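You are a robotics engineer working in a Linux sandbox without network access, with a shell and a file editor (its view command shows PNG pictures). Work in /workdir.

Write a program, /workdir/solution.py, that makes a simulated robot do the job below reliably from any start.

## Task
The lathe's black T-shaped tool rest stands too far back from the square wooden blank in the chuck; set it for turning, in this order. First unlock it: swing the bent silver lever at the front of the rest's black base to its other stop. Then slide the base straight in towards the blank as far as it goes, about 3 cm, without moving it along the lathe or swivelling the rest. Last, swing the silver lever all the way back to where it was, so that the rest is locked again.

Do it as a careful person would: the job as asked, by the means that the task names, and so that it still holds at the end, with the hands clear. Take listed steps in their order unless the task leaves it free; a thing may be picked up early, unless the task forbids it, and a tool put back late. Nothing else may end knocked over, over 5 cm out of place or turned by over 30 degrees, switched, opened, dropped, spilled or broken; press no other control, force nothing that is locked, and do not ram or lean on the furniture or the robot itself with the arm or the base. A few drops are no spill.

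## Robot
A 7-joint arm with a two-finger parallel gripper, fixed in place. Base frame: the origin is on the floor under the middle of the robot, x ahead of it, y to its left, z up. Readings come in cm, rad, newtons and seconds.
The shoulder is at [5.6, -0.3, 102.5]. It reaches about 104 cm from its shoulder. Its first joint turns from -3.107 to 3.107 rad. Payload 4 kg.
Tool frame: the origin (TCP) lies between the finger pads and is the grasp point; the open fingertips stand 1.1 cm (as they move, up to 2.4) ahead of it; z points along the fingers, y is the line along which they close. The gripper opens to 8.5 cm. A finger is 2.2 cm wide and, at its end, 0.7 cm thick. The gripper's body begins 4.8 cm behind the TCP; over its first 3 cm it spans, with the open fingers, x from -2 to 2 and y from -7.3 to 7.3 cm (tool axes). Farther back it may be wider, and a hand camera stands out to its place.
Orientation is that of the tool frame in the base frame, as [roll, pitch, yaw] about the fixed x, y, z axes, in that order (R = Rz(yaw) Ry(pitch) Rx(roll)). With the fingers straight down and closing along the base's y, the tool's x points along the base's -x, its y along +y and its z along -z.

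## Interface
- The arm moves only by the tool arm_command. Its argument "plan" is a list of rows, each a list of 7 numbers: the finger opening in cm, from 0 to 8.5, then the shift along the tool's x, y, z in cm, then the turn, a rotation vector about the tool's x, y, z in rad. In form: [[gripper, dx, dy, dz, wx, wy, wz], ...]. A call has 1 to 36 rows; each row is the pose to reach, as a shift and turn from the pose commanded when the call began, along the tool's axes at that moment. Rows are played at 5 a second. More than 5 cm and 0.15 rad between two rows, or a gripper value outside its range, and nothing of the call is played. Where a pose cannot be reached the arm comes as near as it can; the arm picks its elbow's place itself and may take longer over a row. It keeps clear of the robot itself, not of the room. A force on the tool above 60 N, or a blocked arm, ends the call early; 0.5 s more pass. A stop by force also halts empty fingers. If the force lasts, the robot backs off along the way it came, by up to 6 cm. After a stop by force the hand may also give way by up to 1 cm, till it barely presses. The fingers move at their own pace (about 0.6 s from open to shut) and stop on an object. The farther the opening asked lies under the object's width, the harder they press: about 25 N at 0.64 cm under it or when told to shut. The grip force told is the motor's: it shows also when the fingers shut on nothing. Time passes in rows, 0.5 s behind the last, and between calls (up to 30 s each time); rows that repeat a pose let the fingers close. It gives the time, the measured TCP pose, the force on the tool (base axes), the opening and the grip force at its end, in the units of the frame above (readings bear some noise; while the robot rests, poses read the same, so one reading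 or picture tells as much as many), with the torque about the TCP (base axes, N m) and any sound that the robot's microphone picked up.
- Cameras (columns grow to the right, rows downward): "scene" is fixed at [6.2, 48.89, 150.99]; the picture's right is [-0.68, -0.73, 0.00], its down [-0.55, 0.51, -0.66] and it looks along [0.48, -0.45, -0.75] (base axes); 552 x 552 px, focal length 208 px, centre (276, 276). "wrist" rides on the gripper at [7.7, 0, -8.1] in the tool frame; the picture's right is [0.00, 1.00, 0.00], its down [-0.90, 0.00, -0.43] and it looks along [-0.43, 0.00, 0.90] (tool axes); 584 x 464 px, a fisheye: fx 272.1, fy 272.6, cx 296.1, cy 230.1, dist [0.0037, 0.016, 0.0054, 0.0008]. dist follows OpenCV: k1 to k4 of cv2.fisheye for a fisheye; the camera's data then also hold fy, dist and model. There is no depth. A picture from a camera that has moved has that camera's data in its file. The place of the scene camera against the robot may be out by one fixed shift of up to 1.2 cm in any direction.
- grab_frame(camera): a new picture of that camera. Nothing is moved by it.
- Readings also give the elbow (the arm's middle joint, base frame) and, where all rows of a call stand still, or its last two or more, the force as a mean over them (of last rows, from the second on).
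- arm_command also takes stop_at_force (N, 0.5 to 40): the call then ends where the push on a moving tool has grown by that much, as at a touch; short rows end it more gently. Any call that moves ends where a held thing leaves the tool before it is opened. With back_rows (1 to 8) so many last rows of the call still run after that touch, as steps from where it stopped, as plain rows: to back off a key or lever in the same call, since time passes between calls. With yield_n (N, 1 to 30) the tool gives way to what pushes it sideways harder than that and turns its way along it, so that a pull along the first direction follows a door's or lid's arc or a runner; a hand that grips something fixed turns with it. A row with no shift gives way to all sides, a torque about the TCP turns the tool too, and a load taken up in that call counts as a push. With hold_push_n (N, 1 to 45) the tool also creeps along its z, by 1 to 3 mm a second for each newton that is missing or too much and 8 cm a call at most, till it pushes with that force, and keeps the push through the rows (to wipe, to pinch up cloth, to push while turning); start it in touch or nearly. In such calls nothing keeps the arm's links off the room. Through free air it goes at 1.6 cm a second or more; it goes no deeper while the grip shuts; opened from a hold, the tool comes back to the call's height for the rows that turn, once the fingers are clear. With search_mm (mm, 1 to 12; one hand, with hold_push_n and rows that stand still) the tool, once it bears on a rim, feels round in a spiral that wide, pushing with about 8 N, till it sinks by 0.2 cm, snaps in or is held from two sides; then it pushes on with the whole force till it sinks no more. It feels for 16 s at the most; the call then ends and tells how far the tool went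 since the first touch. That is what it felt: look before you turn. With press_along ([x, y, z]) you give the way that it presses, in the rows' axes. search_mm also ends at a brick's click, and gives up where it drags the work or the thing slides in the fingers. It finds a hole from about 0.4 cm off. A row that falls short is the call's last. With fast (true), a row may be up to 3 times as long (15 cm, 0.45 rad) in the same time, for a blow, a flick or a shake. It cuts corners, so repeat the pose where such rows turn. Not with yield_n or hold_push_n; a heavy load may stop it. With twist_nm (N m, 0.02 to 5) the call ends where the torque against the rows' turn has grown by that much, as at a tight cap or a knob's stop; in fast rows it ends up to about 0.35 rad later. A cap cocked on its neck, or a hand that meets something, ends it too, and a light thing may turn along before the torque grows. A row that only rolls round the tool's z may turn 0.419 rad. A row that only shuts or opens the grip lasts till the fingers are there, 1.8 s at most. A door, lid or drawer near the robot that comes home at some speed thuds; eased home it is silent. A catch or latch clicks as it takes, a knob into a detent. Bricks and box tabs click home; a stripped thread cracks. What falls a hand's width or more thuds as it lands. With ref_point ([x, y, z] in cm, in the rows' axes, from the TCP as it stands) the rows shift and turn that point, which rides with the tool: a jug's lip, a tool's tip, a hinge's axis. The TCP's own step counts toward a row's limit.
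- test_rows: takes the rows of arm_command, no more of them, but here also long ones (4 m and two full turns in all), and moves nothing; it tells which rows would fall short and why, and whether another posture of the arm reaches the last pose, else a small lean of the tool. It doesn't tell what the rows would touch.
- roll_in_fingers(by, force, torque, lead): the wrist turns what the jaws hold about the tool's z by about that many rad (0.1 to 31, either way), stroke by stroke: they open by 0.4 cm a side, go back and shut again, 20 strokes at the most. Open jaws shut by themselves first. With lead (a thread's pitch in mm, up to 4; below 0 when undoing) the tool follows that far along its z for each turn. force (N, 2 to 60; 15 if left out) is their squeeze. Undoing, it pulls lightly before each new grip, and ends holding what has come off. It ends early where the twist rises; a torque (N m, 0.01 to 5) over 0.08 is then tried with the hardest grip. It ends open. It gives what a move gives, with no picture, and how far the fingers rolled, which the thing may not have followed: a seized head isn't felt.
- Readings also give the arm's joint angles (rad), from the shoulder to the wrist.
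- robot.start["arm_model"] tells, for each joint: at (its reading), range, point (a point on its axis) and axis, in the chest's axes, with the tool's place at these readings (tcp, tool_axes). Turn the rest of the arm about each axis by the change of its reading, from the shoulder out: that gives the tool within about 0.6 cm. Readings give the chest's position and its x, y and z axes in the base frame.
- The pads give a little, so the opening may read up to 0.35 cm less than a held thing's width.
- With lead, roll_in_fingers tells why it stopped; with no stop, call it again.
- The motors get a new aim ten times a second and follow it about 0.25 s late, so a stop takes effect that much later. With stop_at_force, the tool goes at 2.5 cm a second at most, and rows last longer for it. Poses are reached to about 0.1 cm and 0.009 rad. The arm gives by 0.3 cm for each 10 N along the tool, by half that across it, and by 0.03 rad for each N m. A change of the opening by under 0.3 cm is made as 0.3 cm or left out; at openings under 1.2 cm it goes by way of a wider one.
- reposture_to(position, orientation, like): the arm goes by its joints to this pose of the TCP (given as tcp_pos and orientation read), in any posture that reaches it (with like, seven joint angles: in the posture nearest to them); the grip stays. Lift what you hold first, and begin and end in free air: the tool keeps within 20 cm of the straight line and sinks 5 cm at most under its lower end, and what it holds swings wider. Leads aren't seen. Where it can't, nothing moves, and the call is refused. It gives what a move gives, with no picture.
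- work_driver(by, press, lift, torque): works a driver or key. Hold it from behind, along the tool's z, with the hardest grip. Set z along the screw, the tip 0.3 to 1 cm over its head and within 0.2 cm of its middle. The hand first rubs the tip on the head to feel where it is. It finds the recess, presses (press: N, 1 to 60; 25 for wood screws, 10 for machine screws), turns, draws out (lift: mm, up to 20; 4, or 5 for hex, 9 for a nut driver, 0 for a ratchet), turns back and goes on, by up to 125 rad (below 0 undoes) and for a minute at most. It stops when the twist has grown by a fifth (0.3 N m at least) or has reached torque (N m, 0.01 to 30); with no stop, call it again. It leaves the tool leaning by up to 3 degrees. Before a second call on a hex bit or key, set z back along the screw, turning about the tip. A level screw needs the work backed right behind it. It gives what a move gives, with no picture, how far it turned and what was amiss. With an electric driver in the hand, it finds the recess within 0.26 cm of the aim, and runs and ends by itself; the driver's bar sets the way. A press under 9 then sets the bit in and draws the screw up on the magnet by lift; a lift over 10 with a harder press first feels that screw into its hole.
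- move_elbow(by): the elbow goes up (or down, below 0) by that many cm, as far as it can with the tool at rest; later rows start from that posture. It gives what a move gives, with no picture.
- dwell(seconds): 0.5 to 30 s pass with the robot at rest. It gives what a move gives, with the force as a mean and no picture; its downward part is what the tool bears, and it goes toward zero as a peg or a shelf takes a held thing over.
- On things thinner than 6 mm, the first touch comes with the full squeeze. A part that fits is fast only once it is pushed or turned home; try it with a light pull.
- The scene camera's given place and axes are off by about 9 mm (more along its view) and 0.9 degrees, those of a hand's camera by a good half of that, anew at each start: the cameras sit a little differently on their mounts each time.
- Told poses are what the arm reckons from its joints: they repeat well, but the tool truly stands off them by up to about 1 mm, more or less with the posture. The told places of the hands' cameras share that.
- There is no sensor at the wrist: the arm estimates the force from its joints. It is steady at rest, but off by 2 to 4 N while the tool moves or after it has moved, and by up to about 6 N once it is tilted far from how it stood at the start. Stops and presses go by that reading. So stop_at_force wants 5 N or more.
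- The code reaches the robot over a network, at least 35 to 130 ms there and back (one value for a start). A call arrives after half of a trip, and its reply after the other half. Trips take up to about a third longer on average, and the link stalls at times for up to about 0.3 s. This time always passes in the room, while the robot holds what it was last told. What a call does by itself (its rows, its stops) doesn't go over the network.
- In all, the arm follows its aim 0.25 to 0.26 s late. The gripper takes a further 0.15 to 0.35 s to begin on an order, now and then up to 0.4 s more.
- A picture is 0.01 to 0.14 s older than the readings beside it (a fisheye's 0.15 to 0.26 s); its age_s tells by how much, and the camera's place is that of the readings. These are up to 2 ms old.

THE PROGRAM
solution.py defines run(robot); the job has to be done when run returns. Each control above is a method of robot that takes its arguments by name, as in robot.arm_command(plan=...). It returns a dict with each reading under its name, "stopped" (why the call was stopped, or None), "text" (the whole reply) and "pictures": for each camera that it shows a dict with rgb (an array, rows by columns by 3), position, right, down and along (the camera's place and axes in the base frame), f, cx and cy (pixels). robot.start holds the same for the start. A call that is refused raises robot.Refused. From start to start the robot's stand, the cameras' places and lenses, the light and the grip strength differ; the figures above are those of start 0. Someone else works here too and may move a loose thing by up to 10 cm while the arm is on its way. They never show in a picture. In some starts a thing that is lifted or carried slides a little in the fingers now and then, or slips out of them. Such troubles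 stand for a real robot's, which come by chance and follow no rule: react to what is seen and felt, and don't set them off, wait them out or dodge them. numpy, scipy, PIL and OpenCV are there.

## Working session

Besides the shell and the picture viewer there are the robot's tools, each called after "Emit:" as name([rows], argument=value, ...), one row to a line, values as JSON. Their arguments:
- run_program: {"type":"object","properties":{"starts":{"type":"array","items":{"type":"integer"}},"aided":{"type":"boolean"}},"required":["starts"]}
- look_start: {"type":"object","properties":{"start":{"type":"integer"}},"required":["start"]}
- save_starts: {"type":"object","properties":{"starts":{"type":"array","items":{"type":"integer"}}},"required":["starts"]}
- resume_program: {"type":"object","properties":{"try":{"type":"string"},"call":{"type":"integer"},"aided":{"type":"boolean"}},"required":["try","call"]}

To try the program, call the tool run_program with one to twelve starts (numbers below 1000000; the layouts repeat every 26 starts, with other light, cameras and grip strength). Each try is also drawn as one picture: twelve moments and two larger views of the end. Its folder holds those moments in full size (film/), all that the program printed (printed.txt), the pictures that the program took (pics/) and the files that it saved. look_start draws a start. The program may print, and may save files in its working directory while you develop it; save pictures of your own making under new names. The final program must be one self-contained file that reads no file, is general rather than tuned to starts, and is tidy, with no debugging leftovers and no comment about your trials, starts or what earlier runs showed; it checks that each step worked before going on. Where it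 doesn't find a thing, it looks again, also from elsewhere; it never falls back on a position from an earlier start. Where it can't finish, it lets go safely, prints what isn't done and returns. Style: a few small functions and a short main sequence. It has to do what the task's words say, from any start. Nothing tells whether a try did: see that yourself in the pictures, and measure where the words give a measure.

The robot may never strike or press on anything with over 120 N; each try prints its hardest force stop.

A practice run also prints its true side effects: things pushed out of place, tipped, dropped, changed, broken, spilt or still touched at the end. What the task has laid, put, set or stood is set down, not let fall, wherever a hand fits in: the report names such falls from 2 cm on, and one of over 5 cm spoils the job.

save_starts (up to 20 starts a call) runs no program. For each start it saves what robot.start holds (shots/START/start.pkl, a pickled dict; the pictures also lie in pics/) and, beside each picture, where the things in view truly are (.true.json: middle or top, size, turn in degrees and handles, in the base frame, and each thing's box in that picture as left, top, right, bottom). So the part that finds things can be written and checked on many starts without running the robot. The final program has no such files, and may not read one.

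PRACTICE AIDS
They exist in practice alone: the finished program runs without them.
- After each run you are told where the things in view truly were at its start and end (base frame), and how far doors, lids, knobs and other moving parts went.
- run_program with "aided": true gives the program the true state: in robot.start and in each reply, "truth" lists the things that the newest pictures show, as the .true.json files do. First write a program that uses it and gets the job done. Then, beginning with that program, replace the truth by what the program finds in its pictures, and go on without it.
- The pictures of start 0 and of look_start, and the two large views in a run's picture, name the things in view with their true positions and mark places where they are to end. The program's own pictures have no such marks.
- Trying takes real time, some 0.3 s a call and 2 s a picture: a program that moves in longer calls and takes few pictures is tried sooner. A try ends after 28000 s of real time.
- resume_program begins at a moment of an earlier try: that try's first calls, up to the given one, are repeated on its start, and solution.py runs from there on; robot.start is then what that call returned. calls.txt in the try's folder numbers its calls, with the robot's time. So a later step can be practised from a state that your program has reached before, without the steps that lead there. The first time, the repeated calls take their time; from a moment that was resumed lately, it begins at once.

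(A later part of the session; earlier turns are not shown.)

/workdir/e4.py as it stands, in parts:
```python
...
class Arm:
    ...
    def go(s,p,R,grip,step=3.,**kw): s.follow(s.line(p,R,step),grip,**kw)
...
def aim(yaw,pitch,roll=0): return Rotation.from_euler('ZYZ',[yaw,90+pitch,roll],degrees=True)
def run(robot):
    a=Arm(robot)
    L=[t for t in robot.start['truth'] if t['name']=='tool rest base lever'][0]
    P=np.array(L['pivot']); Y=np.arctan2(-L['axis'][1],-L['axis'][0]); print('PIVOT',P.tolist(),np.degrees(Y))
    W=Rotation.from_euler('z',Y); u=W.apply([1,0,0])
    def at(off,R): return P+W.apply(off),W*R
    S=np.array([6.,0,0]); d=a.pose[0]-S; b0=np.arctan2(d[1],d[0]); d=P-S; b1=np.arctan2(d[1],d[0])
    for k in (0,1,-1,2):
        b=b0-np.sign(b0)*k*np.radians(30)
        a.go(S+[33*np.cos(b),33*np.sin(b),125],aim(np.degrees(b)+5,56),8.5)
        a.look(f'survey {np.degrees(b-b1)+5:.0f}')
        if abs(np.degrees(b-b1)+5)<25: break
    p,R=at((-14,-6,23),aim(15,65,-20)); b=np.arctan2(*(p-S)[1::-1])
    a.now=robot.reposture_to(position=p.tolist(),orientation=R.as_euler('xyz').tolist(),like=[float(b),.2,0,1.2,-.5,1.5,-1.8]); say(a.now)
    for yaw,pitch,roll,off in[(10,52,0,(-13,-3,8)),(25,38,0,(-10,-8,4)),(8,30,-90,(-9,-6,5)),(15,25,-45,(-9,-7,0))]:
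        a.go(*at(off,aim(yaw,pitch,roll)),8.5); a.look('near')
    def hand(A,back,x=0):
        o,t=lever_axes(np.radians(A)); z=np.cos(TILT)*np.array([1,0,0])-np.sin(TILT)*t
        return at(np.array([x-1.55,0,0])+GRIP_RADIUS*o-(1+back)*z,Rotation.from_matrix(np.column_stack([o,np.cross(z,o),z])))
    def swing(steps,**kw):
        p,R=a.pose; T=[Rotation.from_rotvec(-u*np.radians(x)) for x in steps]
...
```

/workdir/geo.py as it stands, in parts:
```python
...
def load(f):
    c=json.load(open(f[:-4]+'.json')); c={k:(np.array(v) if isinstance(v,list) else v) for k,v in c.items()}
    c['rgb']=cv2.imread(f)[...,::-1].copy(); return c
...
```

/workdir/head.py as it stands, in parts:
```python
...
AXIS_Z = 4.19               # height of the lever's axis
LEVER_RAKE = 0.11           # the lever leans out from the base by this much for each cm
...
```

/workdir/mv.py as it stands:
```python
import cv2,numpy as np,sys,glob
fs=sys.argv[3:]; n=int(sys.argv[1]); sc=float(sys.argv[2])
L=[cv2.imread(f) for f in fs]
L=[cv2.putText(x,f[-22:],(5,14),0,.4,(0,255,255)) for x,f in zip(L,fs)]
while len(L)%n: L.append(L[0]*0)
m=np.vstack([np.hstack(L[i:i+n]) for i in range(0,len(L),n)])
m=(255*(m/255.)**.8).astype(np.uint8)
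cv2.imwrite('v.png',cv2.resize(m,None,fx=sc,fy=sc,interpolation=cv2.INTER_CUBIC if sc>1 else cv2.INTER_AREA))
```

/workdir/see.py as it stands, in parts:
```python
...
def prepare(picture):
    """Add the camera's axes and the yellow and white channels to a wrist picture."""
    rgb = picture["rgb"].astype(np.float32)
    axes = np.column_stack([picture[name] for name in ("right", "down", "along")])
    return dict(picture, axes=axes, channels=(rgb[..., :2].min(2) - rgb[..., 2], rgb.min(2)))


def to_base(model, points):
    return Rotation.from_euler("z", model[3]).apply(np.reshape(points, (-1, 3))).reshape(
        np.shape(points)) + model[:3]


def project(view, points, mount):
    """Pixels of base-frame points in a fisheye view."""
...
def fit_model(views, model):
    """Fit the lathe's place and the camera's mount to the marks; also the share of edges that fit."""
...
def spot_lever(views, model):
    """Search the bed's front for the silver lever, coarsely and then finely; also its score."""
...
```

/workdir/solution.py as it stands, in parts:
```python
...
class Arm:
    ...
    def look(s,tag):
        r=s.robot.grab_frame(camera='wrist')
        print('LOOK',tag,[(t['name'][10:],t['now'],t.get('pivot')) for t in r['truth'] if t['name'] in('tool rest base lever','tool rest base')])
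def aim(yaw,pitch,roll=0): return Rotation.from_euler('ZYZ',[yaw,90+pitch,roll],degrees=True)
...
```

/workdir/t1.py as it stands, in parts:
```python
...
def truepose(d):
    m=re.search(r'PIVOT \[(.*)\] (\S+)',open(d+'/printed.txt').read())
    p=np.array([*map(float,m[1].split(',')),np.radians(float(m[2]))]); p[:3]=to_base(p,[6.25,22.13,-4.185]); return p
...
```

View /workdir/runs/008_start6/film.png

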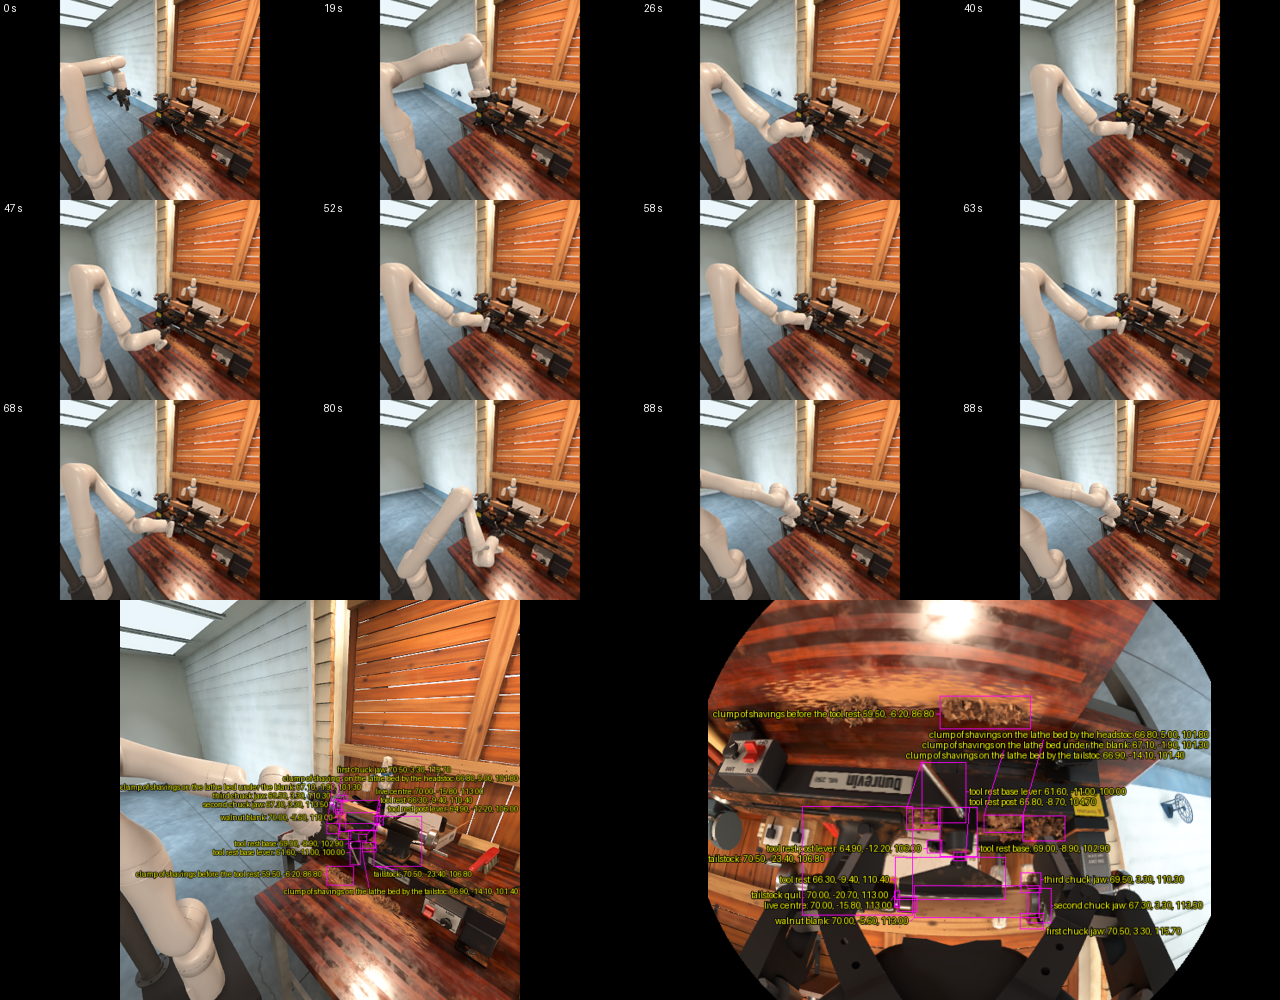

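```bash
cd /workdir && ls shots/6 shots/6/pics runs/008_start6/pics runs/008_start6/film && cat shots/6/pics/*scene*.true.json
```

```text
runs/008_start6/film:
00_0s.png
01_19s.png
02_26s.png
03_40s.png
04_47s.png
05_52s.png
06_58s.png
07_63s.png
08_68s.png
09_80s.png
10_88s.png
11_88s.png

runs/008_start6/pics:
000_scene.json
000_scene.png
000_wrist.json
000_wrist.png
002_wrist.json
002_wrist.png
004_wrist.json
004_wrist.png
008_wrist.json
008_wrist.png
010_wrist.json
010_wrist.png
013_wrist.json
013_wrist.png
015_wrist.json
015_wrist.png
020_wrist.json
020_wrist.png
023_wrist.json
023_wrist.png
027_wrist.json
027_wrist.png
030_wrist.json
030_wrist.png
040_wrist.json
040_wrist.png
044_wrist.json
044_wrist.png
046_wrist.json
046_wrist.png
051_wrist.json
051_wrist.png
056_wrist.json
056_wrist.png
060_wrist.json
060_wrist.png
063_wrist.json
063_wrist.png

shots/6:
pics
start.pkl

shots/6/pics:
000_scene.json
000_scene.png
000_scene.true.json
000_wrist.json
000_wrist.png
000_wrist.true.json
{"time_s": 0.0, "things": [{"name": "tool rest base lever", "centre": [57.4, -11.1, 100.0], "handles": [[57.0, -12.8, 98.0]], "moves": "turns", "axis": [-1.0, 0.0, 0.0], "pivot": [58.5, -9.1, 102.5], "now": -0.0, "shut_open": [0.0, 60.0], "box": [308, 340, 322, 373]}, {"name": "tool rest base", "centre": [64.8, -9.1, 102.9], "handles": [[60.8, -9.1, 102.5]], "moves": "slides", "axis": [-1.0, 0.0, 0.0], "now": 3.0, "shut_open": [0.0, 3.0], "box": [307, 323, 345, 349]}, {"name": "second chuck jaw", "centre": [67.3, 3.3, 113.5], "moves": "slides", "axis": [-0.98, 0.0, 0.19], "now": 0.0, "shut_open": [0.0, 0.3], "box": [294, 275, 305, 292]}, {"name": "spindle handwheel", "centre": [70.0, 14.1, 113.0], "handles": [[70.0, 21.6, 113.0]], "moves": "turns", "axis": [0.0, -1.0, 0.0], "pivot": [70.0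, 10.0, 113.0], "now": 0.0, "shut_open": [0.0, 360.0], "box": [257, 257, 307, 294]}, {"name": "chuck scroll ring", "centre": [70.0, 5.9, 113.0], "handles": [[70.0, 5.9, 113.0]], "moves": "turns", "axis": [0.0, -1.0, 0.0], "pivot": [70.0, 6.0, 113.0], "now": 0.0, "shut_open": [0.0, 150.0], "box": [289, 267, 304, 293]}, {"name": "clump of shavings on the lathe bed by the headstoc", "centre": [66.8, 5.0, 101.8], "size": [5.9, 2.5, 2.1], "yaw": -90.0, "tilt": 0, "foot_top_z": [100.8, 102.9], "box": [285, 307, 303, 322]}, {"name": "belt tension lever", "centre": [62.2, 8.7, 92.2], "handles": [[61.6, 11.5, 92.0]], "moves": "turns", "axis": [1.0, 0.0, 0.0], "pivot": [63.4, 7.0, 92.4], "now": -0.0, "shut_open": [0.0, 80.0], "box": [264, 335, 284, 344]}, {"name": "third chuck jaw", "centre": [69.5, 3.3, 110.3], "moves": "slides", "axis": [-0.19, 0.0, -0.98], "now": 0.0, "shut_open": [0.0, 0.3], "box": [297, 289, 308, 295]}, {"name": "tool rest", "centre": [62.1, -9.6, 110.4], "handles": [[62.3, -14.0, 112.0]], "moves": "turns", "axis": [0.0, 0.0, 1.0], "pivot": [61.6, -8.9, 108.0], "now": -0.0, "shut_open": [-60.0, 60.0], "box": [303, 297, 347, 324]}, {"name": "first chuck jaw", "centre": [70.5, 3.3, 115.7], "moves": "slides", "axis": [0.19, 0.0, 0.98], "now": 0.0, "shut_open": [0.0, 0.3], "box": [300, 269, 313, 278]}, {"name": "tool rest post lever", "centre": [60.7, -12.4, 106.0], "handles": [[58.9, -12.7, 106.4]], "moves": "turns", "axis": [0.0, -1.0, 0.0], "pivot": [61.8, -11.4, 105.8], "now": 0.0, "shut_open": [0.0, 70.0], "box": [320, 329, 331, 339]}, {"name": "clump of shavings on the lathe bed under the blank", "centre": [67.1, -1.9, 101.3], "size": [5.5, 3.0, 1.0], "yaw": -90.0, "tilt": 0, "foot_top_z": [100.8, 101.8], "box": [301, 319, 315, 328]}, {"name": "walnut blank",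 "centre": [70.0, -5.6, 113.0], "size": [17.4, 4.0, 4.0], "yaw": -90.0, "tilt": 11, "foot_top_z": [110.7, 115.3], "box": [300, 276, 358, 309]}]}
```

```bash
cd /workdir && python3 - <<'E'
import pickle,json,glob
for s in range(26):
    T={}
    for f in glob.glob(f'shots/{s}/pics/*.true.json'):
        for t in json.load(open(f))['things']: T[t['name']]=t
    b=T.get('tool rest base'); l=T.get('tool rest base lever'); k=[v for n,v in T.items() if 'blank' in n and 'clump' not in n]
    print(s,b and (b['now'],b['shut_open']),l and (l['now'],l['shut_open'],l['pivot']),k and (k[0]['name'],k[0]['centre'],k[0]['size'],k[0]['tilt']))
E
python3 - <<'E'
src=open('/workdir/e4.py').read()
pre=src[:src.index('def run(robot)')]
open('/workdir/pre.py','w').write(pre)
open('/workdir/e5.py','w').write('''
def run(robot):
    a=Arm(robot); p,R=a.pose
    def tr(r): return [(t['name'],t.get('now'),t.get('tilt')) for t in r['truth'] if t['name'] in('tool rest base','tool rest','tool rest post lever','spindle handwheel','walnut blank','tool rest base lever')]
    for k in range(1,16):
        q=p+[.2*k,0,0]
        p0,R0=a.pose
        a.now=robot.arm_command(plan=[[0,*map(float,R0.inv().apply(q-p0)),0,0,0]]*3,stop_at_force=25)
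        r=robot.grab_frame(camera='wrist')
        print(k,a.now['tcp_pos'],a.now['ft_force'],a.now['stopped'],tr(r))
        if a.now['ft_force'][0]<-24: break
    a.go(p,R,0); print(tr(robot.grab_frame(camera='wrist')))
''')
E
cat head.py see.py pre.py e5.py > solution.py
```

```text
0 (3.0, [0.0, 3.0]) (-0.0, [0.0, 60.0], [58.5, -9.1, 102.5]) []
1 (3.0, [0.0, 3.0]) (-0.0, [0.0, 60.0], [63.5, -9.1, 102.5]) ('walnut blank', [75.0, -5.6, 113.0], [17.4, 4.0, 4.0], 11)
2 (3.0, [0.0, 3.0]) (-0.0, [0.0, 60.0], [42.0, -47.8, 102.5]) ('walnut blank', [52.6, -53.4, 113.0], [17.4, 4.0, 4.0], 11)
3 (3.0, [0.0, 3.0]) (-0.0, [0.0, 60.0], [58.5, -9.1, 102.5]) ('walnut blank', [70.0, -5.6, 113.0], [17.4, 4.0, 4.0], 11)
4 (3.0, [0.0, 3.0]) (-0.0, [0.0, 60.0], [34.9, -54.9, 102.5]) ('walnut blank', [45.6, -60.5, 113.0], [17.4, 4.0, 4.0], 11)
5 (3.0, [0.0, 3.0]) (-0.0, [0.0, 60.0], [42.0, -47.8, 102.5]) ('walnut blank', [52.6, -53.4, 113.0], [17.4, 4.0, 4.0], 11)
6 (3.0, [0.0, 3.0]) (-0.0, [0.0, 60.0], [58.5, -9.1, 102.5]) ('walnut blank', [70.0, -5.6, 113.0], [17.4, 4.0, 4.0], 11)
7 (3.0, [0.0, 3.0]) (-0.0, [0.0, 60.0], [20.8, -54.9, 102.5]) []
8 (3.0, [0.0, 3.0]) (-0.0, [0.0, 60.0], [42.0, -47.8, 102.5]) ('walnut blank', [52.6, -53.4, 113.0], [17.4, 4.0, 4.0], 11)
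9 (3.0, [0.0, 3.0]) (-0.0, [0.0, 60.0], [20.8, -54.9, 102.5]) ('walnut blank', [31.4, -60.5, 113.0], [17.4, 4.0, 4.0], 11)
10 (3.0, [0.0, 3.0]) (-0.0, [0.0, 60.0], [42.0, -47.8, 102.5]) ('walnut blank', [52.6, -53.4, 113.0], [17.4, 4.0, 4.0], 11)
11 (3.0, [0.0, 3.0]) (-0.0, [0.0, 60.0], [63.5, -9.1, 102.5]) ('walnut blank', [75.0, -5.6, 113.0], [17.4, 4.0, 4.0], 11)
12 (3.0, [0.0, 3.0]) (-0.0, [0.0, 60.0], [42.0, -47.8, 102.5]) ('walnut blank', [52.6, -53.4, 113.0], [17.4, 4.0, 4.0], 11)
13 (3.0, [0.0, 3.0]) (-0.0, [0.0, 60.0], [34.9, -54.9, 102.5]) []
14 (3.0, [0.0, 3.0]) (-0.0, [0.0, 60.0], [42.0, -47.8, 102.5]) []
15 (3.0, [0.0, 3.0]) (-0.0, [0.0, 60.0], [63.5, -9.1, 102.5]) ('walnut blank', [75.0, -5.6, 113.0], [17.4, 4.0, 4.0], 11)
16 (3.0, [0.0, 3.0]) (-0.0, [0.0, 60.0], [42.0, -47.8, 102.5]) ('walnut blank', [52.6, -53.4, 113.0], [17.4, 4.0, 4.0], 11)
17 (3.0, [0.0, 3.0]) (-0.0, [0.0, 60.0], [20.8, -54.9, 102.5]) ('walnut blank', [31.4, -60.5, 113.0], [17.4, 4.0, 4.0], 11)
18 (3.0, [0.0, 3.0]) (-0.0, [0.0, 60.0], [42.0, -47.8, 102.5]) ('walnut blank', [52.6, -53.4, 113.0], [17.4, 4.0, 4.0], 11)
19 (3.0, [0.0, 3.0]) (-0.0, [0.0, 60.0], [63.5, -9.1, 102.5]) []
20 (3.0, [0.0, 3.0]) (-0.0, [0.0, 60.0], [42.0, -47.8, 102.5]) []
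21 (3.0, [0.0, 3.0]) (-0.0, [0.0, 60.0], [20.8, -54.9, 102.5]) ('walnut blank', [31.4, -60.5, 113.0], [17.4, 4.0, 4.0], 11)
22 (3.0, [0.0, 3.0]) (-0.0, [0.0, 60.0], [42.0, -47.8, 102.5]) ('walnut blank', [52.6, -53.4, 113.0], [17.4, 4.0, 4.0], 11)
23 (3.0, [0.0, 3.0]) (-0.0, [0.0, 60.0], [20.8, -54.9, 102.5]) []
24 (3.0, [0.0, 3.0]) (-0.0, [0.0, 60.0], [42.0, -47.8, 102.5]) []
25 (3.0, [0.0, 3.0]) (-0.0, [0.0, 60.0], [42.0, -47.8, 102.5]) ('walnut blank', [52.6, -53.4, 113.0], [17.4, 4.0, 4.0], 11)
```

Emit:
resume_program(try="008_start6", call=31, aided=true)

```text
start 6: the program ran to its end; ended at 74 s after 26 calls; force stops 0; side effects: none; picture: runs/009_start6/film.png
truly, at the start (base frame, cm): tool rest base lever middle [57.4, -11.1, 100.0], turned to -0.0 degrees (shut 0.0, open 60.0); tool rest base middle [64.8, -9.1, 102.9], slid to 3.0 (shut 0.0, open 3.0); second chuck jaw middle [67.3, 3.3, 113.5], slid to 0.0 (shut 0.0, open 0.3); spindle handwheel middle [70.0, 14.1, 113.0], turned to 0.0 degrees (shut 0.0, open 360.0); chuck scroll ring middle [70.0, 5.9, 113.0], turned to 0.0 degrees (shut 0.0, open 150.0); clump of shavings on the lathe bed by the headstoc middle [66.8, 5.0, 101.8], turned -90.0 degrees; belt tension lever middle [62.2, 8.7, 92.2], turned to -0.0 degrees (shut 0.0, open 80.0); third chuck jaw middle [69.5, 3.3, 110.3], slid to 0.0 (shut 0.0, open 0.3); tool rest middle [62.1, -9.6, 110.4], turned to -0.0 degrees (shut -60.0, open 60.0); first chuck jaw middle [70.5, 3.3, 115.7], slid to 0.0 (shut 0.0, open 0.3); tool rest post lever middle [60.7, -12.4, 106.0], turned to 0.0 degrees (shut 0.0, open 70.0); clump of shavings on the lathe bed under the blank middle [67.1, -1.9, 101.3], turned -90.0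 degrees; walnut blank middle [70.0, -5.6, 113.0], turned -90.0 degrees
truly, at the end (base frame, cm): tool rest base lever middle [61.6, -12.1, 103.0], turned to 59.4 degrees (shut 0.0, open 60.0); tool rest base middle [69.0, -9.0, 102.9], slid to -1.2 (shut 0.0, open 3.0); tool rest post lever middle [64.9, -12.2, 106.0], turned to 0.3 degrees (shut 0.0, open 70.0); tool rest post middle [65.8, -8.8, 104.7], slid to -0.01 (shut 0.0, open 2.2); tool rest middle [66.3, -9.4, 110.4], turned to 0.0 degrees (shut -60.0, open 60.0); clump of shavings on the lathe bed by the tailstoc middle [66.9, -14.1, 101.4], turned -90.0 degrees; clump of shavings on the lathe bed under the blank middle [67.1, -1.9, 101.3], turned -90.0 degrees; walnut blank middle [70.0, -5.6, 113.0], turned -90.0 degrees; live centre middle [70.0, -15.8, 113.0], turned to -0.0 degrees (shut 0.0, open 360.0); third chuck jaw middle [69.5, 3.3, 110.3], slid to 0.0 (shut 0.0, open 0.3); second chuck jaw middle [67.3, 3.3, 113.5], slid to 0.0 (shut 0.0, open 0.3); tailstock quill middle [70.0, -20.7, 113.0], slid to -0.0 (shut 0.0, open 4.0); tailstock middle [70.5, -23.4, 106.8], slid to 0.0 (shut 0.0, open 20.0); first chuck jaw middle [70.5, 3.3, 115.7], slid to 0.0 (shut 0.0, open 0.3); chuck scroll ring middle [70.0, 5.9, 113.0], turned to 0.0 degrees (shut 0.0, open 150.0); quill lever middle [74.8, -20.8, 114.3], turned to -0.0 degrees (shut 0.0, open 60.0)
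truly, parts that move: tool rest base lever turns from 0 (shut) to 60 (open) degrees: -0 at the start, -0 to 60 on the way, 59.4 at the end; tool rest base slides from 0 (shut) to 30 (open) mm: 30 at the start, -12 to 30 on the way, -12 at the end; second chuck jaw slides from 0 (shut) to 3 (open) mm: 0 at the start, 0 to 0 on the way, 0 at the end; spindle handwheel turns from 0 (shut) to 360 (open) degrees: 0 at the start, 0 to 0 on the way, 0 at the end; chuck scroll ring turns from 0 (shut) to 150 (open) degrees: 0 at the start, 0 to 0 on the way, 0 at the end; belt tension lever turns from 0 (shut) to 80 (open) degrees: -0 at the start, -0 to -0 on the way, -0 at the end; third chuck jaw slides from 0 (shut) to 3 (open) mm: 0 at the start, 0 to 0 on the way, 0 at the end; tool rest turns from -60 (shut) to 60 (open) degrees: -0 at the start, -0 to -0 on the way, 0 at the end
2, None), ('tool rest', 0.0, None), ('walnut blank', None, 11)]
3 [60.28, -9.11, 106.17] [-6.8, 0.6, -1.5] None [('tool rest base lever', 59.7, None), ('tool rest base', -0.05, None), ('tool rest post lever', 0.2, None), ('tool rest', 0.0, None), ('walnut blank', None, 11)]
4 [60.45, -9.12, 106.17] [-7.3, 0.0, -2.0] None [('tool rest base lever', 59.7, None), ('tool rest base', -0.26, None), ('tool rest post lever', 0.2, None), ('tool rest', 0.0, None), ('walnut blank', None, 11)]
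5 [60.67, -9.12, 106.19] [-6.8, 1.6, -2.8] None [('tool rest base lever', 59.7, None), ('tool rest base', -0.47, None), ('tool rest post lever', 0.2, None), ('tool rest', 0.0, None), ('walnut blank', None, 11)]
6 [60.89, -9.1, 106.19] [-5.1, 0.7, -2.8] None [('tool rest base lever', 59.6, None), ('tool rest base', -0.69, None), ('tool rest post lever', 0.2, None), ('tool rest', 0.0, None), ('walnut blank', None, 11)]
7 [61.17, -9.1, 106.18] [-4.2, 1.4, -3.6] None [('tool rest base lever', 59.6, None), ('tool rest base', -0.92, None), ('tool rest post lever', 0.2, None), ('tool rest', 0.0, None), ('walnut blank', None, 11)]
8 [61.19, -9.1, 106.18] [-3.7, 1.2, -3.3] None [('tool rest base lever', 59.6, None), ('tool rest base', -0.95, None), ('tool rest post lever', 0.2, None), ('tool rest', 0.0, None), ('walnut blank', None, 11)]
9 [61.43, -9.14, 106.17] [-6.0, -0.8, 0.6] None [('tool rest base lever', 59.5, None), ('tool rest base', -1.2, None), ('tool rest post lever', 0.2, None), ('tool rest', 0.0, None), ('walnut blank', None, 11)]
10 [61.44, -9.15, 106.17] [-11.3, -0.3, 1.5] None [('tool rest base lever', 59.5, None), ('tool rest base', -1.2, None), ('tool rest post lever', 0.3, None), ('tool rest', 0.0, None), ('walnut blank', None, 11)]
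11 [61.45, -9.16, 106.18] [-20.7, 0.2, 2.9] None [('tool rest base lever', 59.4, None), ('tool rest base', -1.2, None), ('tool rest post lever', 0.3, None), ('tool rest', 0.0, None), ('walnut blank', None, 11)]
12 [61.47, -9.17, 106.19] [-35.1, 0.3, 5.1] None [('tool rest base lever', 59.4, None), ('tool rest base', -1.2, None), ('tool rest post lever', 0.3, None), ('tool rest', 0.0, None), ('walnut blank', None, 11)]
> 74.0 [61.31, -9.09, 106.32] F [-0.5, -0.1, 0.1] T [0.03, -0.07, -0.02] g 0.0 q [0.1, 0.2, 0.5, 2.2, -2.3, 0.5, 0.9]    base lever=59.4 [62.7, -9.0, 102.5] base=-1.2
[('tool rest base lever', 59.4, None), ('tool rest base', -1.2, None), ('tool rest post lever', 0.3, None), ('tool rest', 0.0, None), ('walnut blank', None, 11)]
```

```bash
cd /workdir && cat > e5.py <<'E'

def run(robot):
    a=Arm(robot)
    for p,R in [((48,-11,122),aim(8,60)),((58,-10,128),aim(8,85)),((60,-8,124.5),aim(8,88)),((60,-13,124.5),aim(8,88))]:
        a.go(np.array(p,float),R,8.5,2,stop_at_force=10); a.look('top')
E
cat head.py see.py pre.py e5.py > solution.py
```

```text
(no output)
```

Emit:
resume_program(try="008_start6", call=51, aided=true)

```text
start 6: the program ran to its end; ended at 100 s after 8 calls; force stops 0; side effects: none; picture: runs/010_start6/film.png
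truly, at the start (base frame, cm): tool rest base lever middle [57.4, -11.1, 100.0], turned to -0.0 degrees (shut 0.0, open 60.0); tool rest base middle [64.8, -9.1, 102.9], slid to 3.0 (shut 0.0, open 3.0); second chuck jaw middle [67.3, 3.3, 113.5], slid to 0.0 (shut 0.0, open 0.3); spindle handwheel middle [70.0, 14.1, 113.0], turned to 0.0 degrees (shut 0.0, open 360.0); chuck scroll ring middle [70.0, 5.9, 113.0], turned to 0.0 degrees (shut 0.0, open 150.0); clump of shavings on the lathe bed by the headstoc middle [66.8, 5.0, 101.8], turned -90.0 degrees; belt tension lever middle [62.2, 8.7, 92.2], turned to -0.0 degrees (shut 0.0, open 80.0); third chuck jaw middle [69.5, 3.3, 110.3], slid to 0.0 (shut 0.0, open 0.3); tool rest middle [62.1, -9.6, 110.4], turned to -0.0 degrees (shut -60.0, open 60.0); first chuck jaw middle [70.5, 3.3, 115.7], slid to 0.0 (shut 0.0, open 0.3); tool rest post lever middle [60.7, -12.4, 106.0], turned to 0.0 degrees (shut 0.0, open 70.0); clump of shavings on the lathe bed under the blank middle [67.1, -1.9, 101.3], turned -90.0 degrees; walnut blank middle [70.0, -5.6, 113.0], turned -90.0 degrees
truly, at the end (base frame, cm): tool rest base lever middle [61.6, -11.0, 100.0], turned to -0.0 degrees (shut 0.0, open 60.0); tool rest base middle [69.0, -8.9, 102.9], slid to -1.17 (shut 0.0, open 3.0); tool rest middle [66.3, -9.4, 110.4], turned to -0.0 degrees (shut -60.0, open 60.0); walnut blank middle [70.0, -5.6, 113.0], turned -90.0 degrees; live centre middle [70.0, -15.8, 113.0], turned to -0.0 degrees (shut 0.0, open 360.0); second chuck jaw middle [67.3, 3.3, 113.5], slid to 0.0 (shut 0.0, open 0.3); tailstock quill middle [70.0, -20.7, 113.0], slid to -0.0 (shut 0.0, open 4.0); first chuck jaw middle [70.5, 3.3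, 115.7], slid to 0.0 (shut 0.0, open 0.3); tool rest post lever middle [64.9, -12.2, 106.0], turned to 0.3 degrees (shut 0.0, open 70.0); quill lever middle [74.8, -20.8, 114.3], turned to -0.0 degrees (shut 0.0, open 60.0); third chuck jaw middle [69.5, 3.3, 110.3], slid to 0.0 (shut 0.0, open 0.3); chuck scroll ring middle [70.0, 5.9, 113.0], turned to 0.0 degrees (shut 0.0, open 150.0); tailstock middle [70.5, -23.4, 106.8], slid to 0.0 (shut 0.0, open 20.0); clump of shavings on the lathe bed by the tailstoc middle [66.9, -14.1, 101.4], turned -90.0 degrees; clump of shavings on the lathe bed under the blank middle [67.1, -1.9, 101.3], turned -90.0 degrees; tailstock screw handwheel middle [69.9, -34.0, 112.9], turned to -0.0 degrees (shut 0.0, open 360.0)
truly, parts that move: tool rest base lever turns from 0 (shut) to 60 (open) degrees: -0 at the start, -0 to 59.8 on the way, -0 at the end; tool rest base slides from 0 (shut) to 30 (open) mm: 30 at the start, -12 to 30 on the way, -11.7 at the end; second chuck jaw slides from 0 (shut) to 3 (open) mm: 0 at the start, 0 to 0 on the way, 0 at the end; spindle handwheel turns from 0 (shut) to 360 (open) degrees: 0 at the start, 0 to 0 on the way, 0 at the end; chuck scroll ring turns from 0 (shut) to 150 (open) degrees: 0 at the start, 0 to 0 on the way, 0 at the end; belt tension lever turns from 0 (shut) to 80 (open) degrees: -0 at the start, -0 to -0 on the way, -0 at the end; third chuck jaw slides from 0 (shut) to 3 (open) mm: 0 at the start, 0 to 0 on the way, 0 at the end; tool rest turns from -60 (shut) to 60 (open) degrees: -0 at the start, -0 to -0 on the way, -0 at the end
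> 93.0 [47.94, -10.95, 121.89] F [-2.0, 1.3, 0.2] T [-0.09, -0.19, -0.04] g 8.48 q [-0.5, -0.0, -0.1, 1.5, -0.3, 1.3, -2.5]    base lever=-0.0 [62.7, -8.9, 102.5] base=-1.17
LOOK top [('base lever', -0.0, [62.7, -8.9, 102.5]), ('base', -1.17, None)]
> 97.8 [56.34, -10.15, 126.91] F [-1.2, 0.3, -1.7] T [0.0, -0.17, -0.1] g 8.48 q [-0.3, 0.5, -0.1, 0.4, -0.0, 2.0, -2.8]  ['out of reach, approached as far as the arm can: row 6 (row 6: joint 6 at its end (1 is at the shoulder); short by 2.0 cm and 0.07 rad)']  base lever=-0.0 [62.7, -8.9, 102.5] base=-1.17
LOOK top [('base lever', -0.0, [62.7, -8.9, 102.5]), ('base', -1.17, None)]
> 98.7 [56.59, -9.86, 126.63] F [0.2, -0.5, -2.0] T [-0.02, 0.03, -0.11] g 8.48 q [-0.3, 0.5, -0.1, 0.4, -0.0, 2.0, -2.8]  ['out of reach, approached as far as the arm can: row 1 (row 1: joint 6 at its end (1 is at the shoulder); short by 1.2 cm and 0.035 rad)']  base lever=-0.0 [62.7, -8.9, 102.5] base=-1.17
LOOK top [('base lever', -0.0, [62.7, -8.9, 102.5]), ('base', -1.17, None)]
> 99.6 [56.6, -10.11, 126.43] F [0.1, 0.7, -0.1] T [-0.09, 0.0, -0.02] g 8.53 q [-0.3, 0.5, -0.1, 0.4, -0.0, 2.0, -2.8]  ['out of reach, approached as far as the arm can: row 1 (row 1: joint 6 at its end (1 is at the shoulder); short by 1.4 cm and 0.035 rad)']  base lever=-0.0 [62.7, -8.9, 102.5] base=-1.17
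LOOK top [('base lever', -0.0, [62.7, -8.9, 102.5]), ('base', -1.17, None)]
```

View /workdir/start0/pics/000_scene.png

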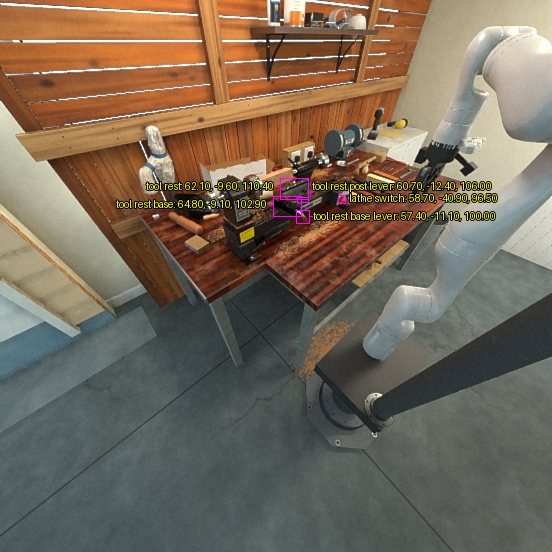

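```bash
cd /workdir && ls runs/010_start6/pics | tail -12 && python3 - <<'E'
import glob,cv2,numpy as np
from geo import *
fs=sorted(glob.glob('runs/010_start6/pics/*wrist.png'))
for f in fs[-4:]: print(f,load(f)['position'])
im=cv2.imread(fs[-1]); cv2.imwrite('v.png',cv2.resize((255*(im/255.)**.7).astype(np.uint8),None,fx=2,fy=2,interpolation=cv2.INTER_CUBIC))
E
cat geo.py
```

```text
065_wrist.json
065_wrist.png
068_wrist.json
068_wrist.png
070_wrist.json
070_wrist.png
073_wrist.json
073_wrist.png
075_wrist.json
075_wrist.png
runs/010_start6/pics/068_wrist.png [ 37.31 -12.44 125.08]
runs/010_start6/pics/070_wrist.png [ 47.48 -11.44 133.65]
runs/010_start6/pics/073_wrist.png [ 47.75 -11.1  133.4 ]
runs/010_start6/pics/075_wrist.png [ 47.8  -11.32 133.22]
import numpy as np, cv2, json
from scipy.spatial.transform import Rotation as Rot
def load(f):
    c=json.load(open(f[:-4]+'.json')); c={k:(np.array(v) if isinstance(v,list) else v) for k,v in c.items()}
    c['rgb']=cv2.imread(f)[...,::-1].copy(); return c
def axes(c): return np.column_stack([c['right'],c['down'],c['along']])
def proj(c,X,off=np.zeros(6)):
    q=((np.asarray(X,float)-c['position'])@axes(c)-off[:3])@Rot.from_rotvec(off[3:]).as_matrix()
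    rho=np.hypot(q[...,0],q[...,1])+1e-9; th=np.arctan2(rho,q[...,2]); k=c['dist']
    d=th*(1+k[0]*th**2+k[1]*th**4+k[2]*th**6+k[3]*th**8)/rho
    return np.stack([c['cx']+c['f']*d*q[...,0],c['cy']+c['fy']*d*q[...,1]],-1)
UP=np.array([0,0,1.])
def world(pose,X):
    X=np.asarray(X,float); c,s=np.cos(pose[3]),np.sin(pose[3])
    return np.stack([pose[0]+c*X[...,0]-s*X[...,1],pose[1]+s*X[...,0]+c*X[...,1],pose[2]+X[...,2]],-1)
def rect(c,pose,u,vr,zr,S,off=np.zeros(6)):
    V,Z=np.meshgrid(np.arange(vr[1],vr[0],-1/S),np.arange(zr[1],zr[0],-1/S))
    px=proj(c,world(pose,np.stack([V*0+u,V,Z],-1)),off).astype(np.float32)
    im=cv2.remap(c['rgb'],px[...,0],px[...,1],cv2.INTER_CUBIC)
    im=(255*(im/255.)**.7).astype(np.uint8)
    for v in range(int(np.ceil(vr[0])),int(vr[1])+1):
        for z in range(int(np.ceil(zr[0])),int(zr[1])+1):
            cv2.circle(im,(int((vr[1]-v)*S),int((zr[1]-z)*S)),2 if v%5==0 and z%5==0 else 0,(0,255,0),-1)
    return im
```

View /workdir/v.png

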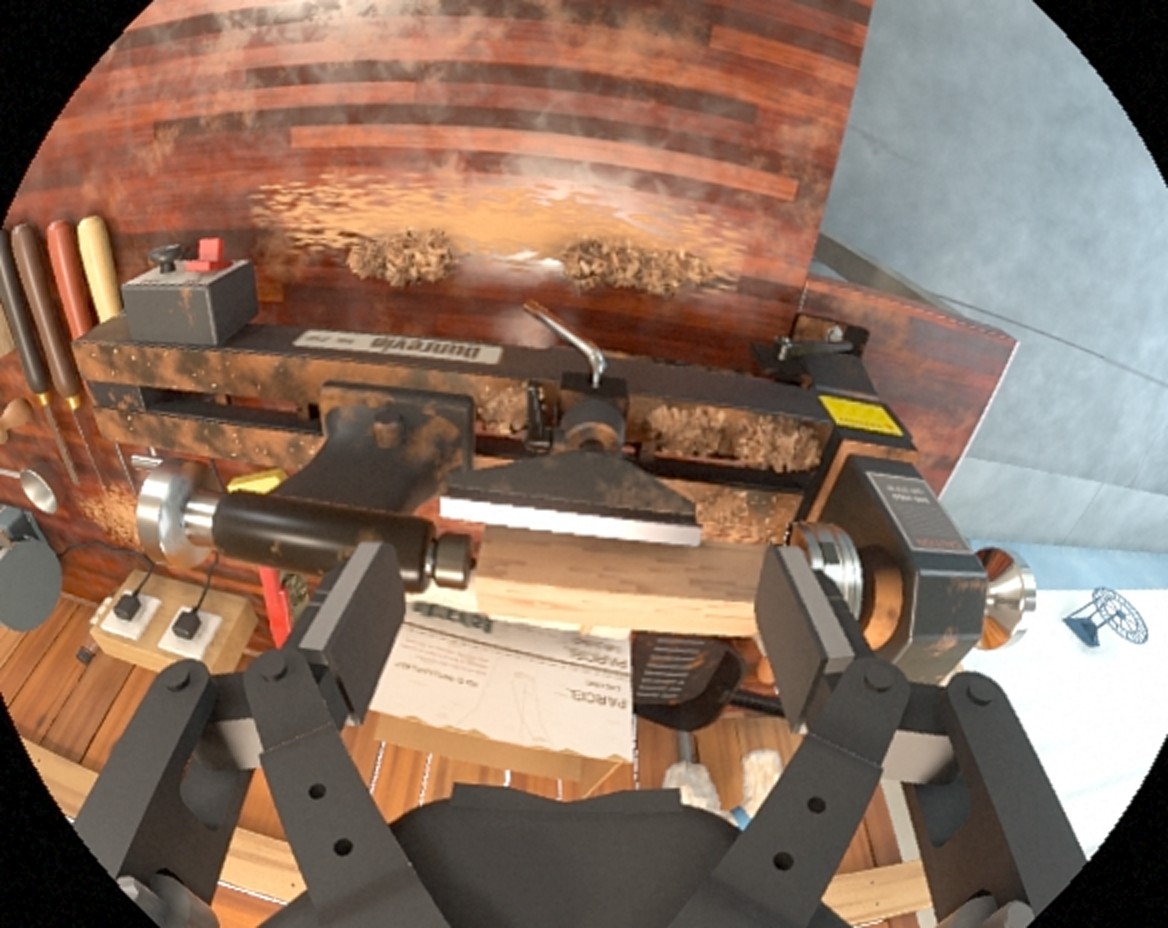

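```bash
cd /workdir && cat > t3.py <<'E'
exec(open('head.py').read()+open('see.py').read())
from geo import load
np.set_printoptions(precision=2,suppress=True,linewidth=170)
d='runs/010_start6/pics/'
V={k:prepare(load(d+k+'_wrist.png')) for k in('008','010','013','015','063','068','075','060','046')}
m=np.r_[58.5+6.25,-9.1+22.13,102.5-4.185,0,np.zeros(7)]
m,s=fit_model([V[k] for k in('008','010','013','015','068','075')],m); print(m,s)
T=[]
for k in('063','068','075'):
    v=V[k]; c=project(v,np.array([[66.5,-16.5,112.5],[66.5,-2.5,112.5]]),m[4:]); row=[]
    for p in c:
        x,y=np.round(p).astype(int); im=v['rgb'][y-20:y+20,x-25:x+25,::-1]
        im=cv2.resize(im,None,fx=10,fy=10,interpolation=cv2.INTER_CUBIC)
        cv2.putText(im,f'{k} {x-25},{y-20}',(5,15),0,.5,(0,255,0)); row.append(im)
    T.append(np.hstack(row))
cv2.imwrite('v.png',np.vstack(T)); np.save('m6.npy',m)
E
python3 t3.py
```

```text
Traceback (most recent call last):
  File "/workdir/t3.py", line 5, in <module>
    V={k:prepare(load(d+k+'_wrist.png')) for k in('008','010','013','015','063','068','075','060','046')}
                 ~~~~^^^^^^^^^^^^^^^^^^
  File "/workdir/geo.py", line 4, in load
    c=json.load(open(f[:-4]+'.json')); c={k:(np.array(v) if isinstance(v,list) else v) for k,v in c.items()}
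                ~~~~^^^^^^^^^^^^^^^^
FileNotFoundError: [Errno 2] No such file or directory: 'runs/010_start6/pics/008_wrist.json'
```

View /workdir/v.png

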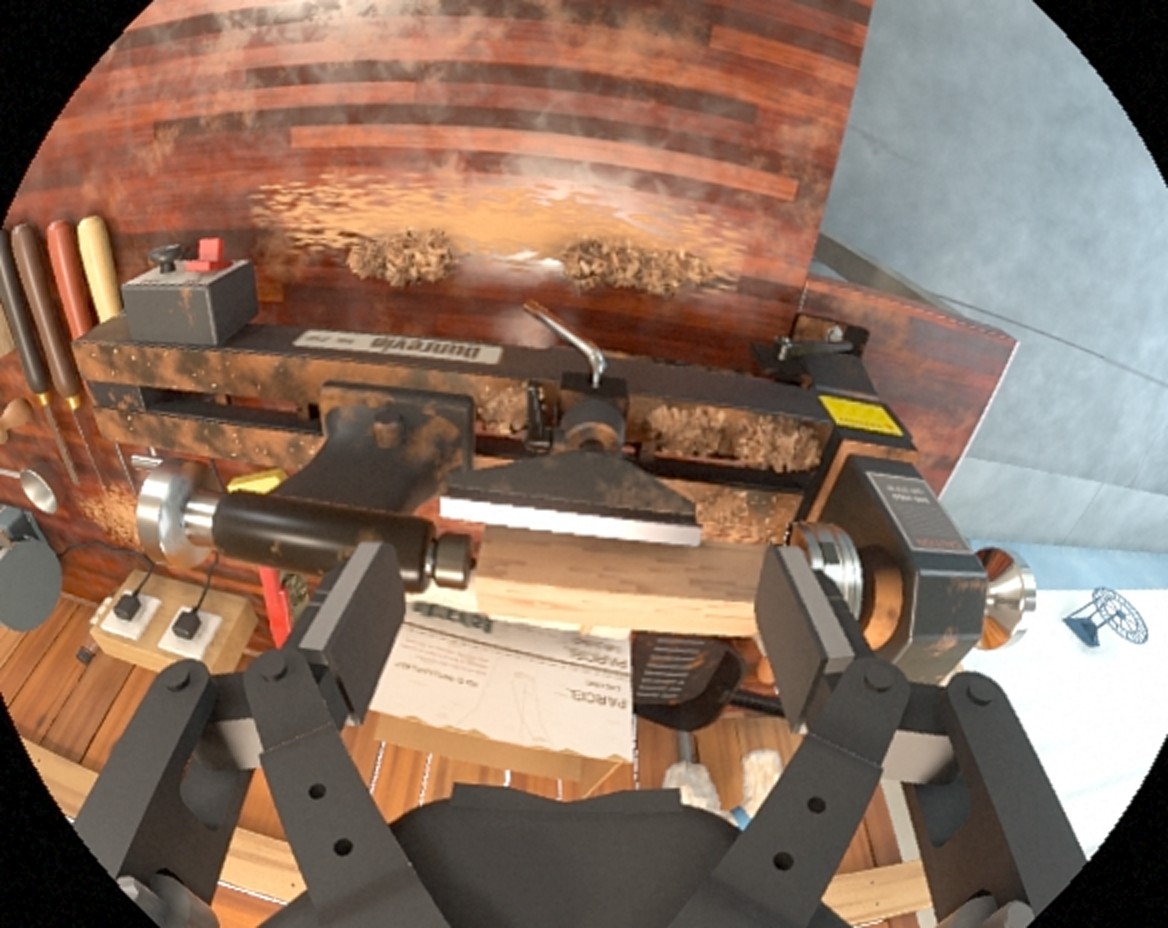

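```bash
cd /workdir && sed -i "s#load(d+k+'_wrist.png')#load((d if k>'064' else 'runs/008_start6/pics/')+k+'_wrist.png')#" t3.py && python3 t3.py
```

```text
[64.68 13.1  98.29 -0.    0.49  0.3  -0.6  -0.   -0.01 -0.    0.28] 0.9423076923076923
```

View /workdir/v.png

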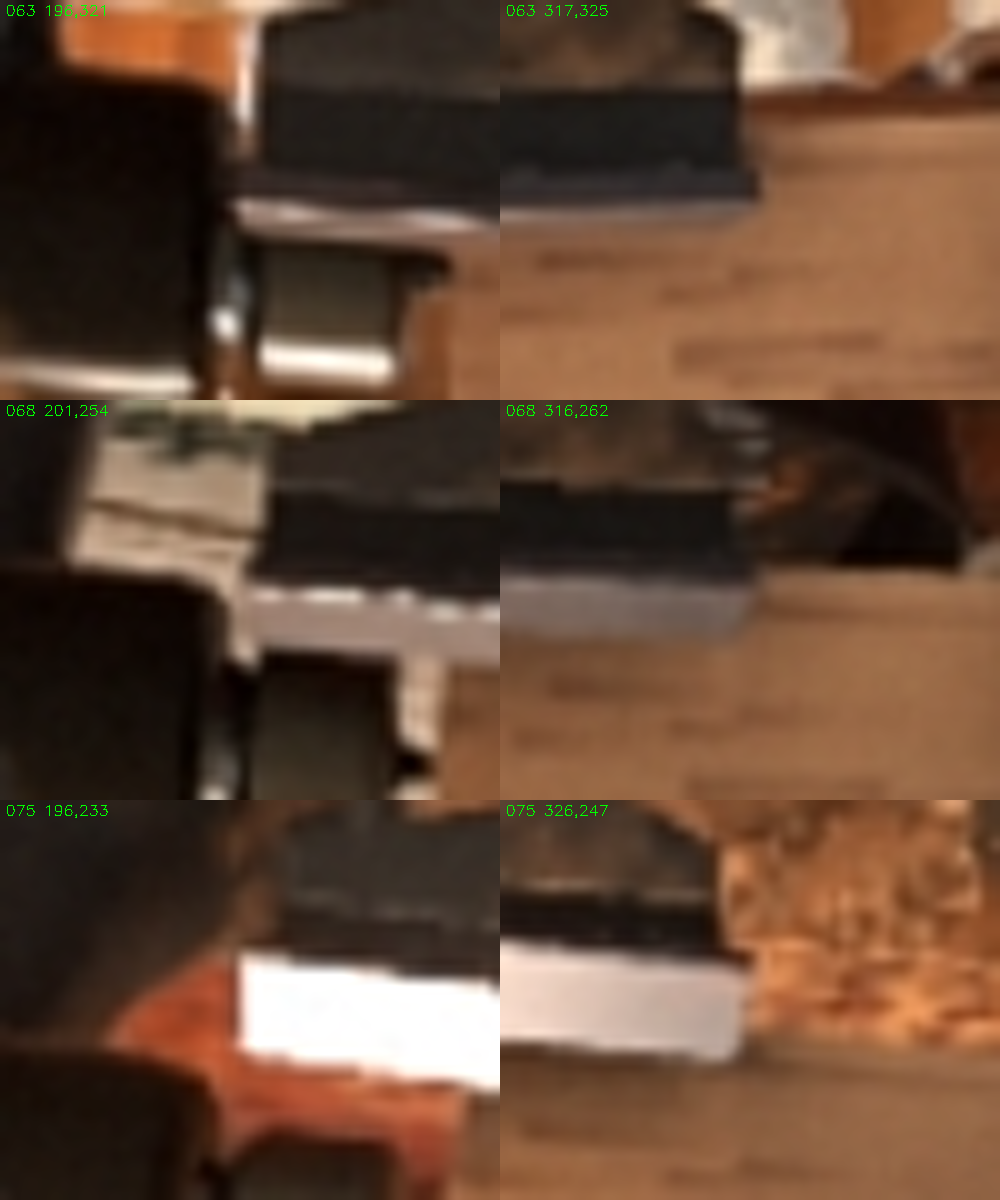

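```bash
cd /workdir && cat >> t3.py <<'E'
O={'063':((196,321),(317,325)),'068':((201,254),(316,262)),'075':((196,233),(326,247))}
P={'near':{'063':((235,200),(258,198)),'068':((250,190),(258,188)),'075':((243,157),(248,165))},'far':{'063':((243,222),(240,218)),'068':((258,250),(240,238)),'075':((243,248),(238,260))}}
for n in P:
    for e in(0,1):
        r=least_squares(lambda X:np.concatenate([project(V[k],X,m[4:])-(np.array(O[k][e])+np.array(P[n][k][e])/10-.5) for k in O]),[66,-9,112.])
        print(n,e,r.x,np.abs(r.fun).max(),'from axis',np.hypot(r.x[0]-70,r.x[2]-113))
E
python3 t3.py
```

```text
[64.68 13.1  98.29 -0.    0.49  0.3  -0.6  -0.   -0.01 -0.    0.28] 0.9423076923076923
near 0 [ 65.96 -16.55 112.45] 0.7338466214054051 from axis 4.073808296032209
near 1 [ 65.88  -2.69 112.49] 0.23324692246512768 from axis 4.146928696267604
far 0 [ 67.06 -16.56 112.68] 0.9445205379145705 from axis 2.9597963867963784
far 1 [ 67.1   -2.54 112.66] 0.1546914309795966 from axis 2.923711130590037
```

```bash
cd /workdir && cat > t4.py <<'E'
exec(open('t1.py').read().split("if __name__")[0])
sets=[]
for d in sorted(glob.glob('runs/006_*')):
    V=[prepare(load(f)) for f in sorted(glob.glob(d+'/pics/*wrist.png'))[-4:]]; p=truepose(d)
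    m,s=fit_model(V,np.r_[p,np.zeros(7)]); sets.append((d,V,m,p))
d='runs/008_start6'; L=lambda *k:[prepare(load(f'{d}/pics/{x}_wrist.png')) for x in k]
V=L('008','010','013','015'); p=truepose(d); m,s=fit_model(V,np.r_[p,np.zeros(7)])
sets+=[('6 locked',V,m,p),('6 open',L('027','030'),m,p),('6 in',L('044','046'),m,p),('6 done',L('060','063'),m,p)]
for LEVER_RAKE in(0.11,0.05,0.0):
    print('rake',LEVER_RAKE)
    for d,V,m,p in sets:
        l,s=spot_lever(V,m); h=to_base(m,[l[0],l[1],AXIS_Z]); h=Rotation.from_euler('z',-p[3]).apply(h-to_base(p,[-6.25,-22.13,4.185]))
        print('  ',d,l[:2],h,np.degrees(l[2]).round(1),round(s,2))
E
python3 t4.py; python3 mv.py 3 0.9 runs/008_start6/pics/{013,015,027,030,044,046}_wrist.png
```

```text
rake 0.11
   runs/006_start0 [ -7.91 -21.87] [-1.58  0.28 -0.04] 42.4 0.95
   runs/006_start11 [ -8.11 -22.04] [-1.92 -0.06  0.26] 42.1 0.95
   runs/006_start14 [ -8.   -21.84] [-1.82  0.36 -0.05] 42.7 0.93
   runs/006_start7 [ -8.06 -21.98] [-1.8   0.15  0.05] 42.6 0.96
   6 locked [ -8.11 -22.13] [-2.06  0.07  0.04] 41.5 0.94
   6 open [ -8.2  -21.28] [-2.14  0.93  0.04] 101.4 0.96
   6 in [ -4.21 -21.59] [1.84 0.6  0.04] 102.0 0.92
   6 done [ -4.2  -22.09] [1.86 0.1  0.04] 41.5 0.96
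rake 0.05
   runs/006_start0 [ -7.85 -22.22] [-1.53 -0.07 -0.04] 39.5 0.95
   runs/006_start11 [ -8.24 -22.44] [-2.05 -0.46  0.26] 40.1 0.95
   runs/006_start14 [ -8.11 -22.48] [-1.93 -0.27 -0.05] 38.7 0.94
   runs/006_start7 [ -7.96 -22.36] [-1.7  -0.22  0.05] 39.2 0.96
   6 locked [ -7.91 -22.31] [-1.86 -0.11  0.04] 39.2 0.94
   6 open [ -7.76 -21.15] [-1.7   1.05  0.04] 101.7 0.93
   6 in [ -3.96 -21.55] [2.1  0.64 0.04] 102.3 0.89
   6 done [ -4.04 -22.24] [ 2.01 -0.06  0.04] 39.8 0.97
rake 0.0
   runs/006_start0 [ -7.7  -22.36] [-1.37 -0.22 -0.04] 37.8 0.94
   runs/006_start11 [ -8.03 -22.52] [-1.84 -0.54  0.26] 38.6 0.95
   runs/006_start14 [ -7.89 -22.51] [-1.72 -0.3  -0.05] 37.8 0.94
   runs/006_start7 [ -7.8  -22.54] [-1.55 -0.41  0.05] 37.2 0.96
   6 locked [ -8.  -22.6] [-1.95 -0.4   0.04] 37.8 0.94
   6 open [ -7.8  -21.23] [-1.75  0.97  0.04] 101.7 0.87
   6 in [ -4.11 -21.62] [1.95 0.57 0.04] 102.3 0.82
   6 done [ -3.81 -22.33] [ 2.25 -0.14  0.04] 38.1 0.96
```

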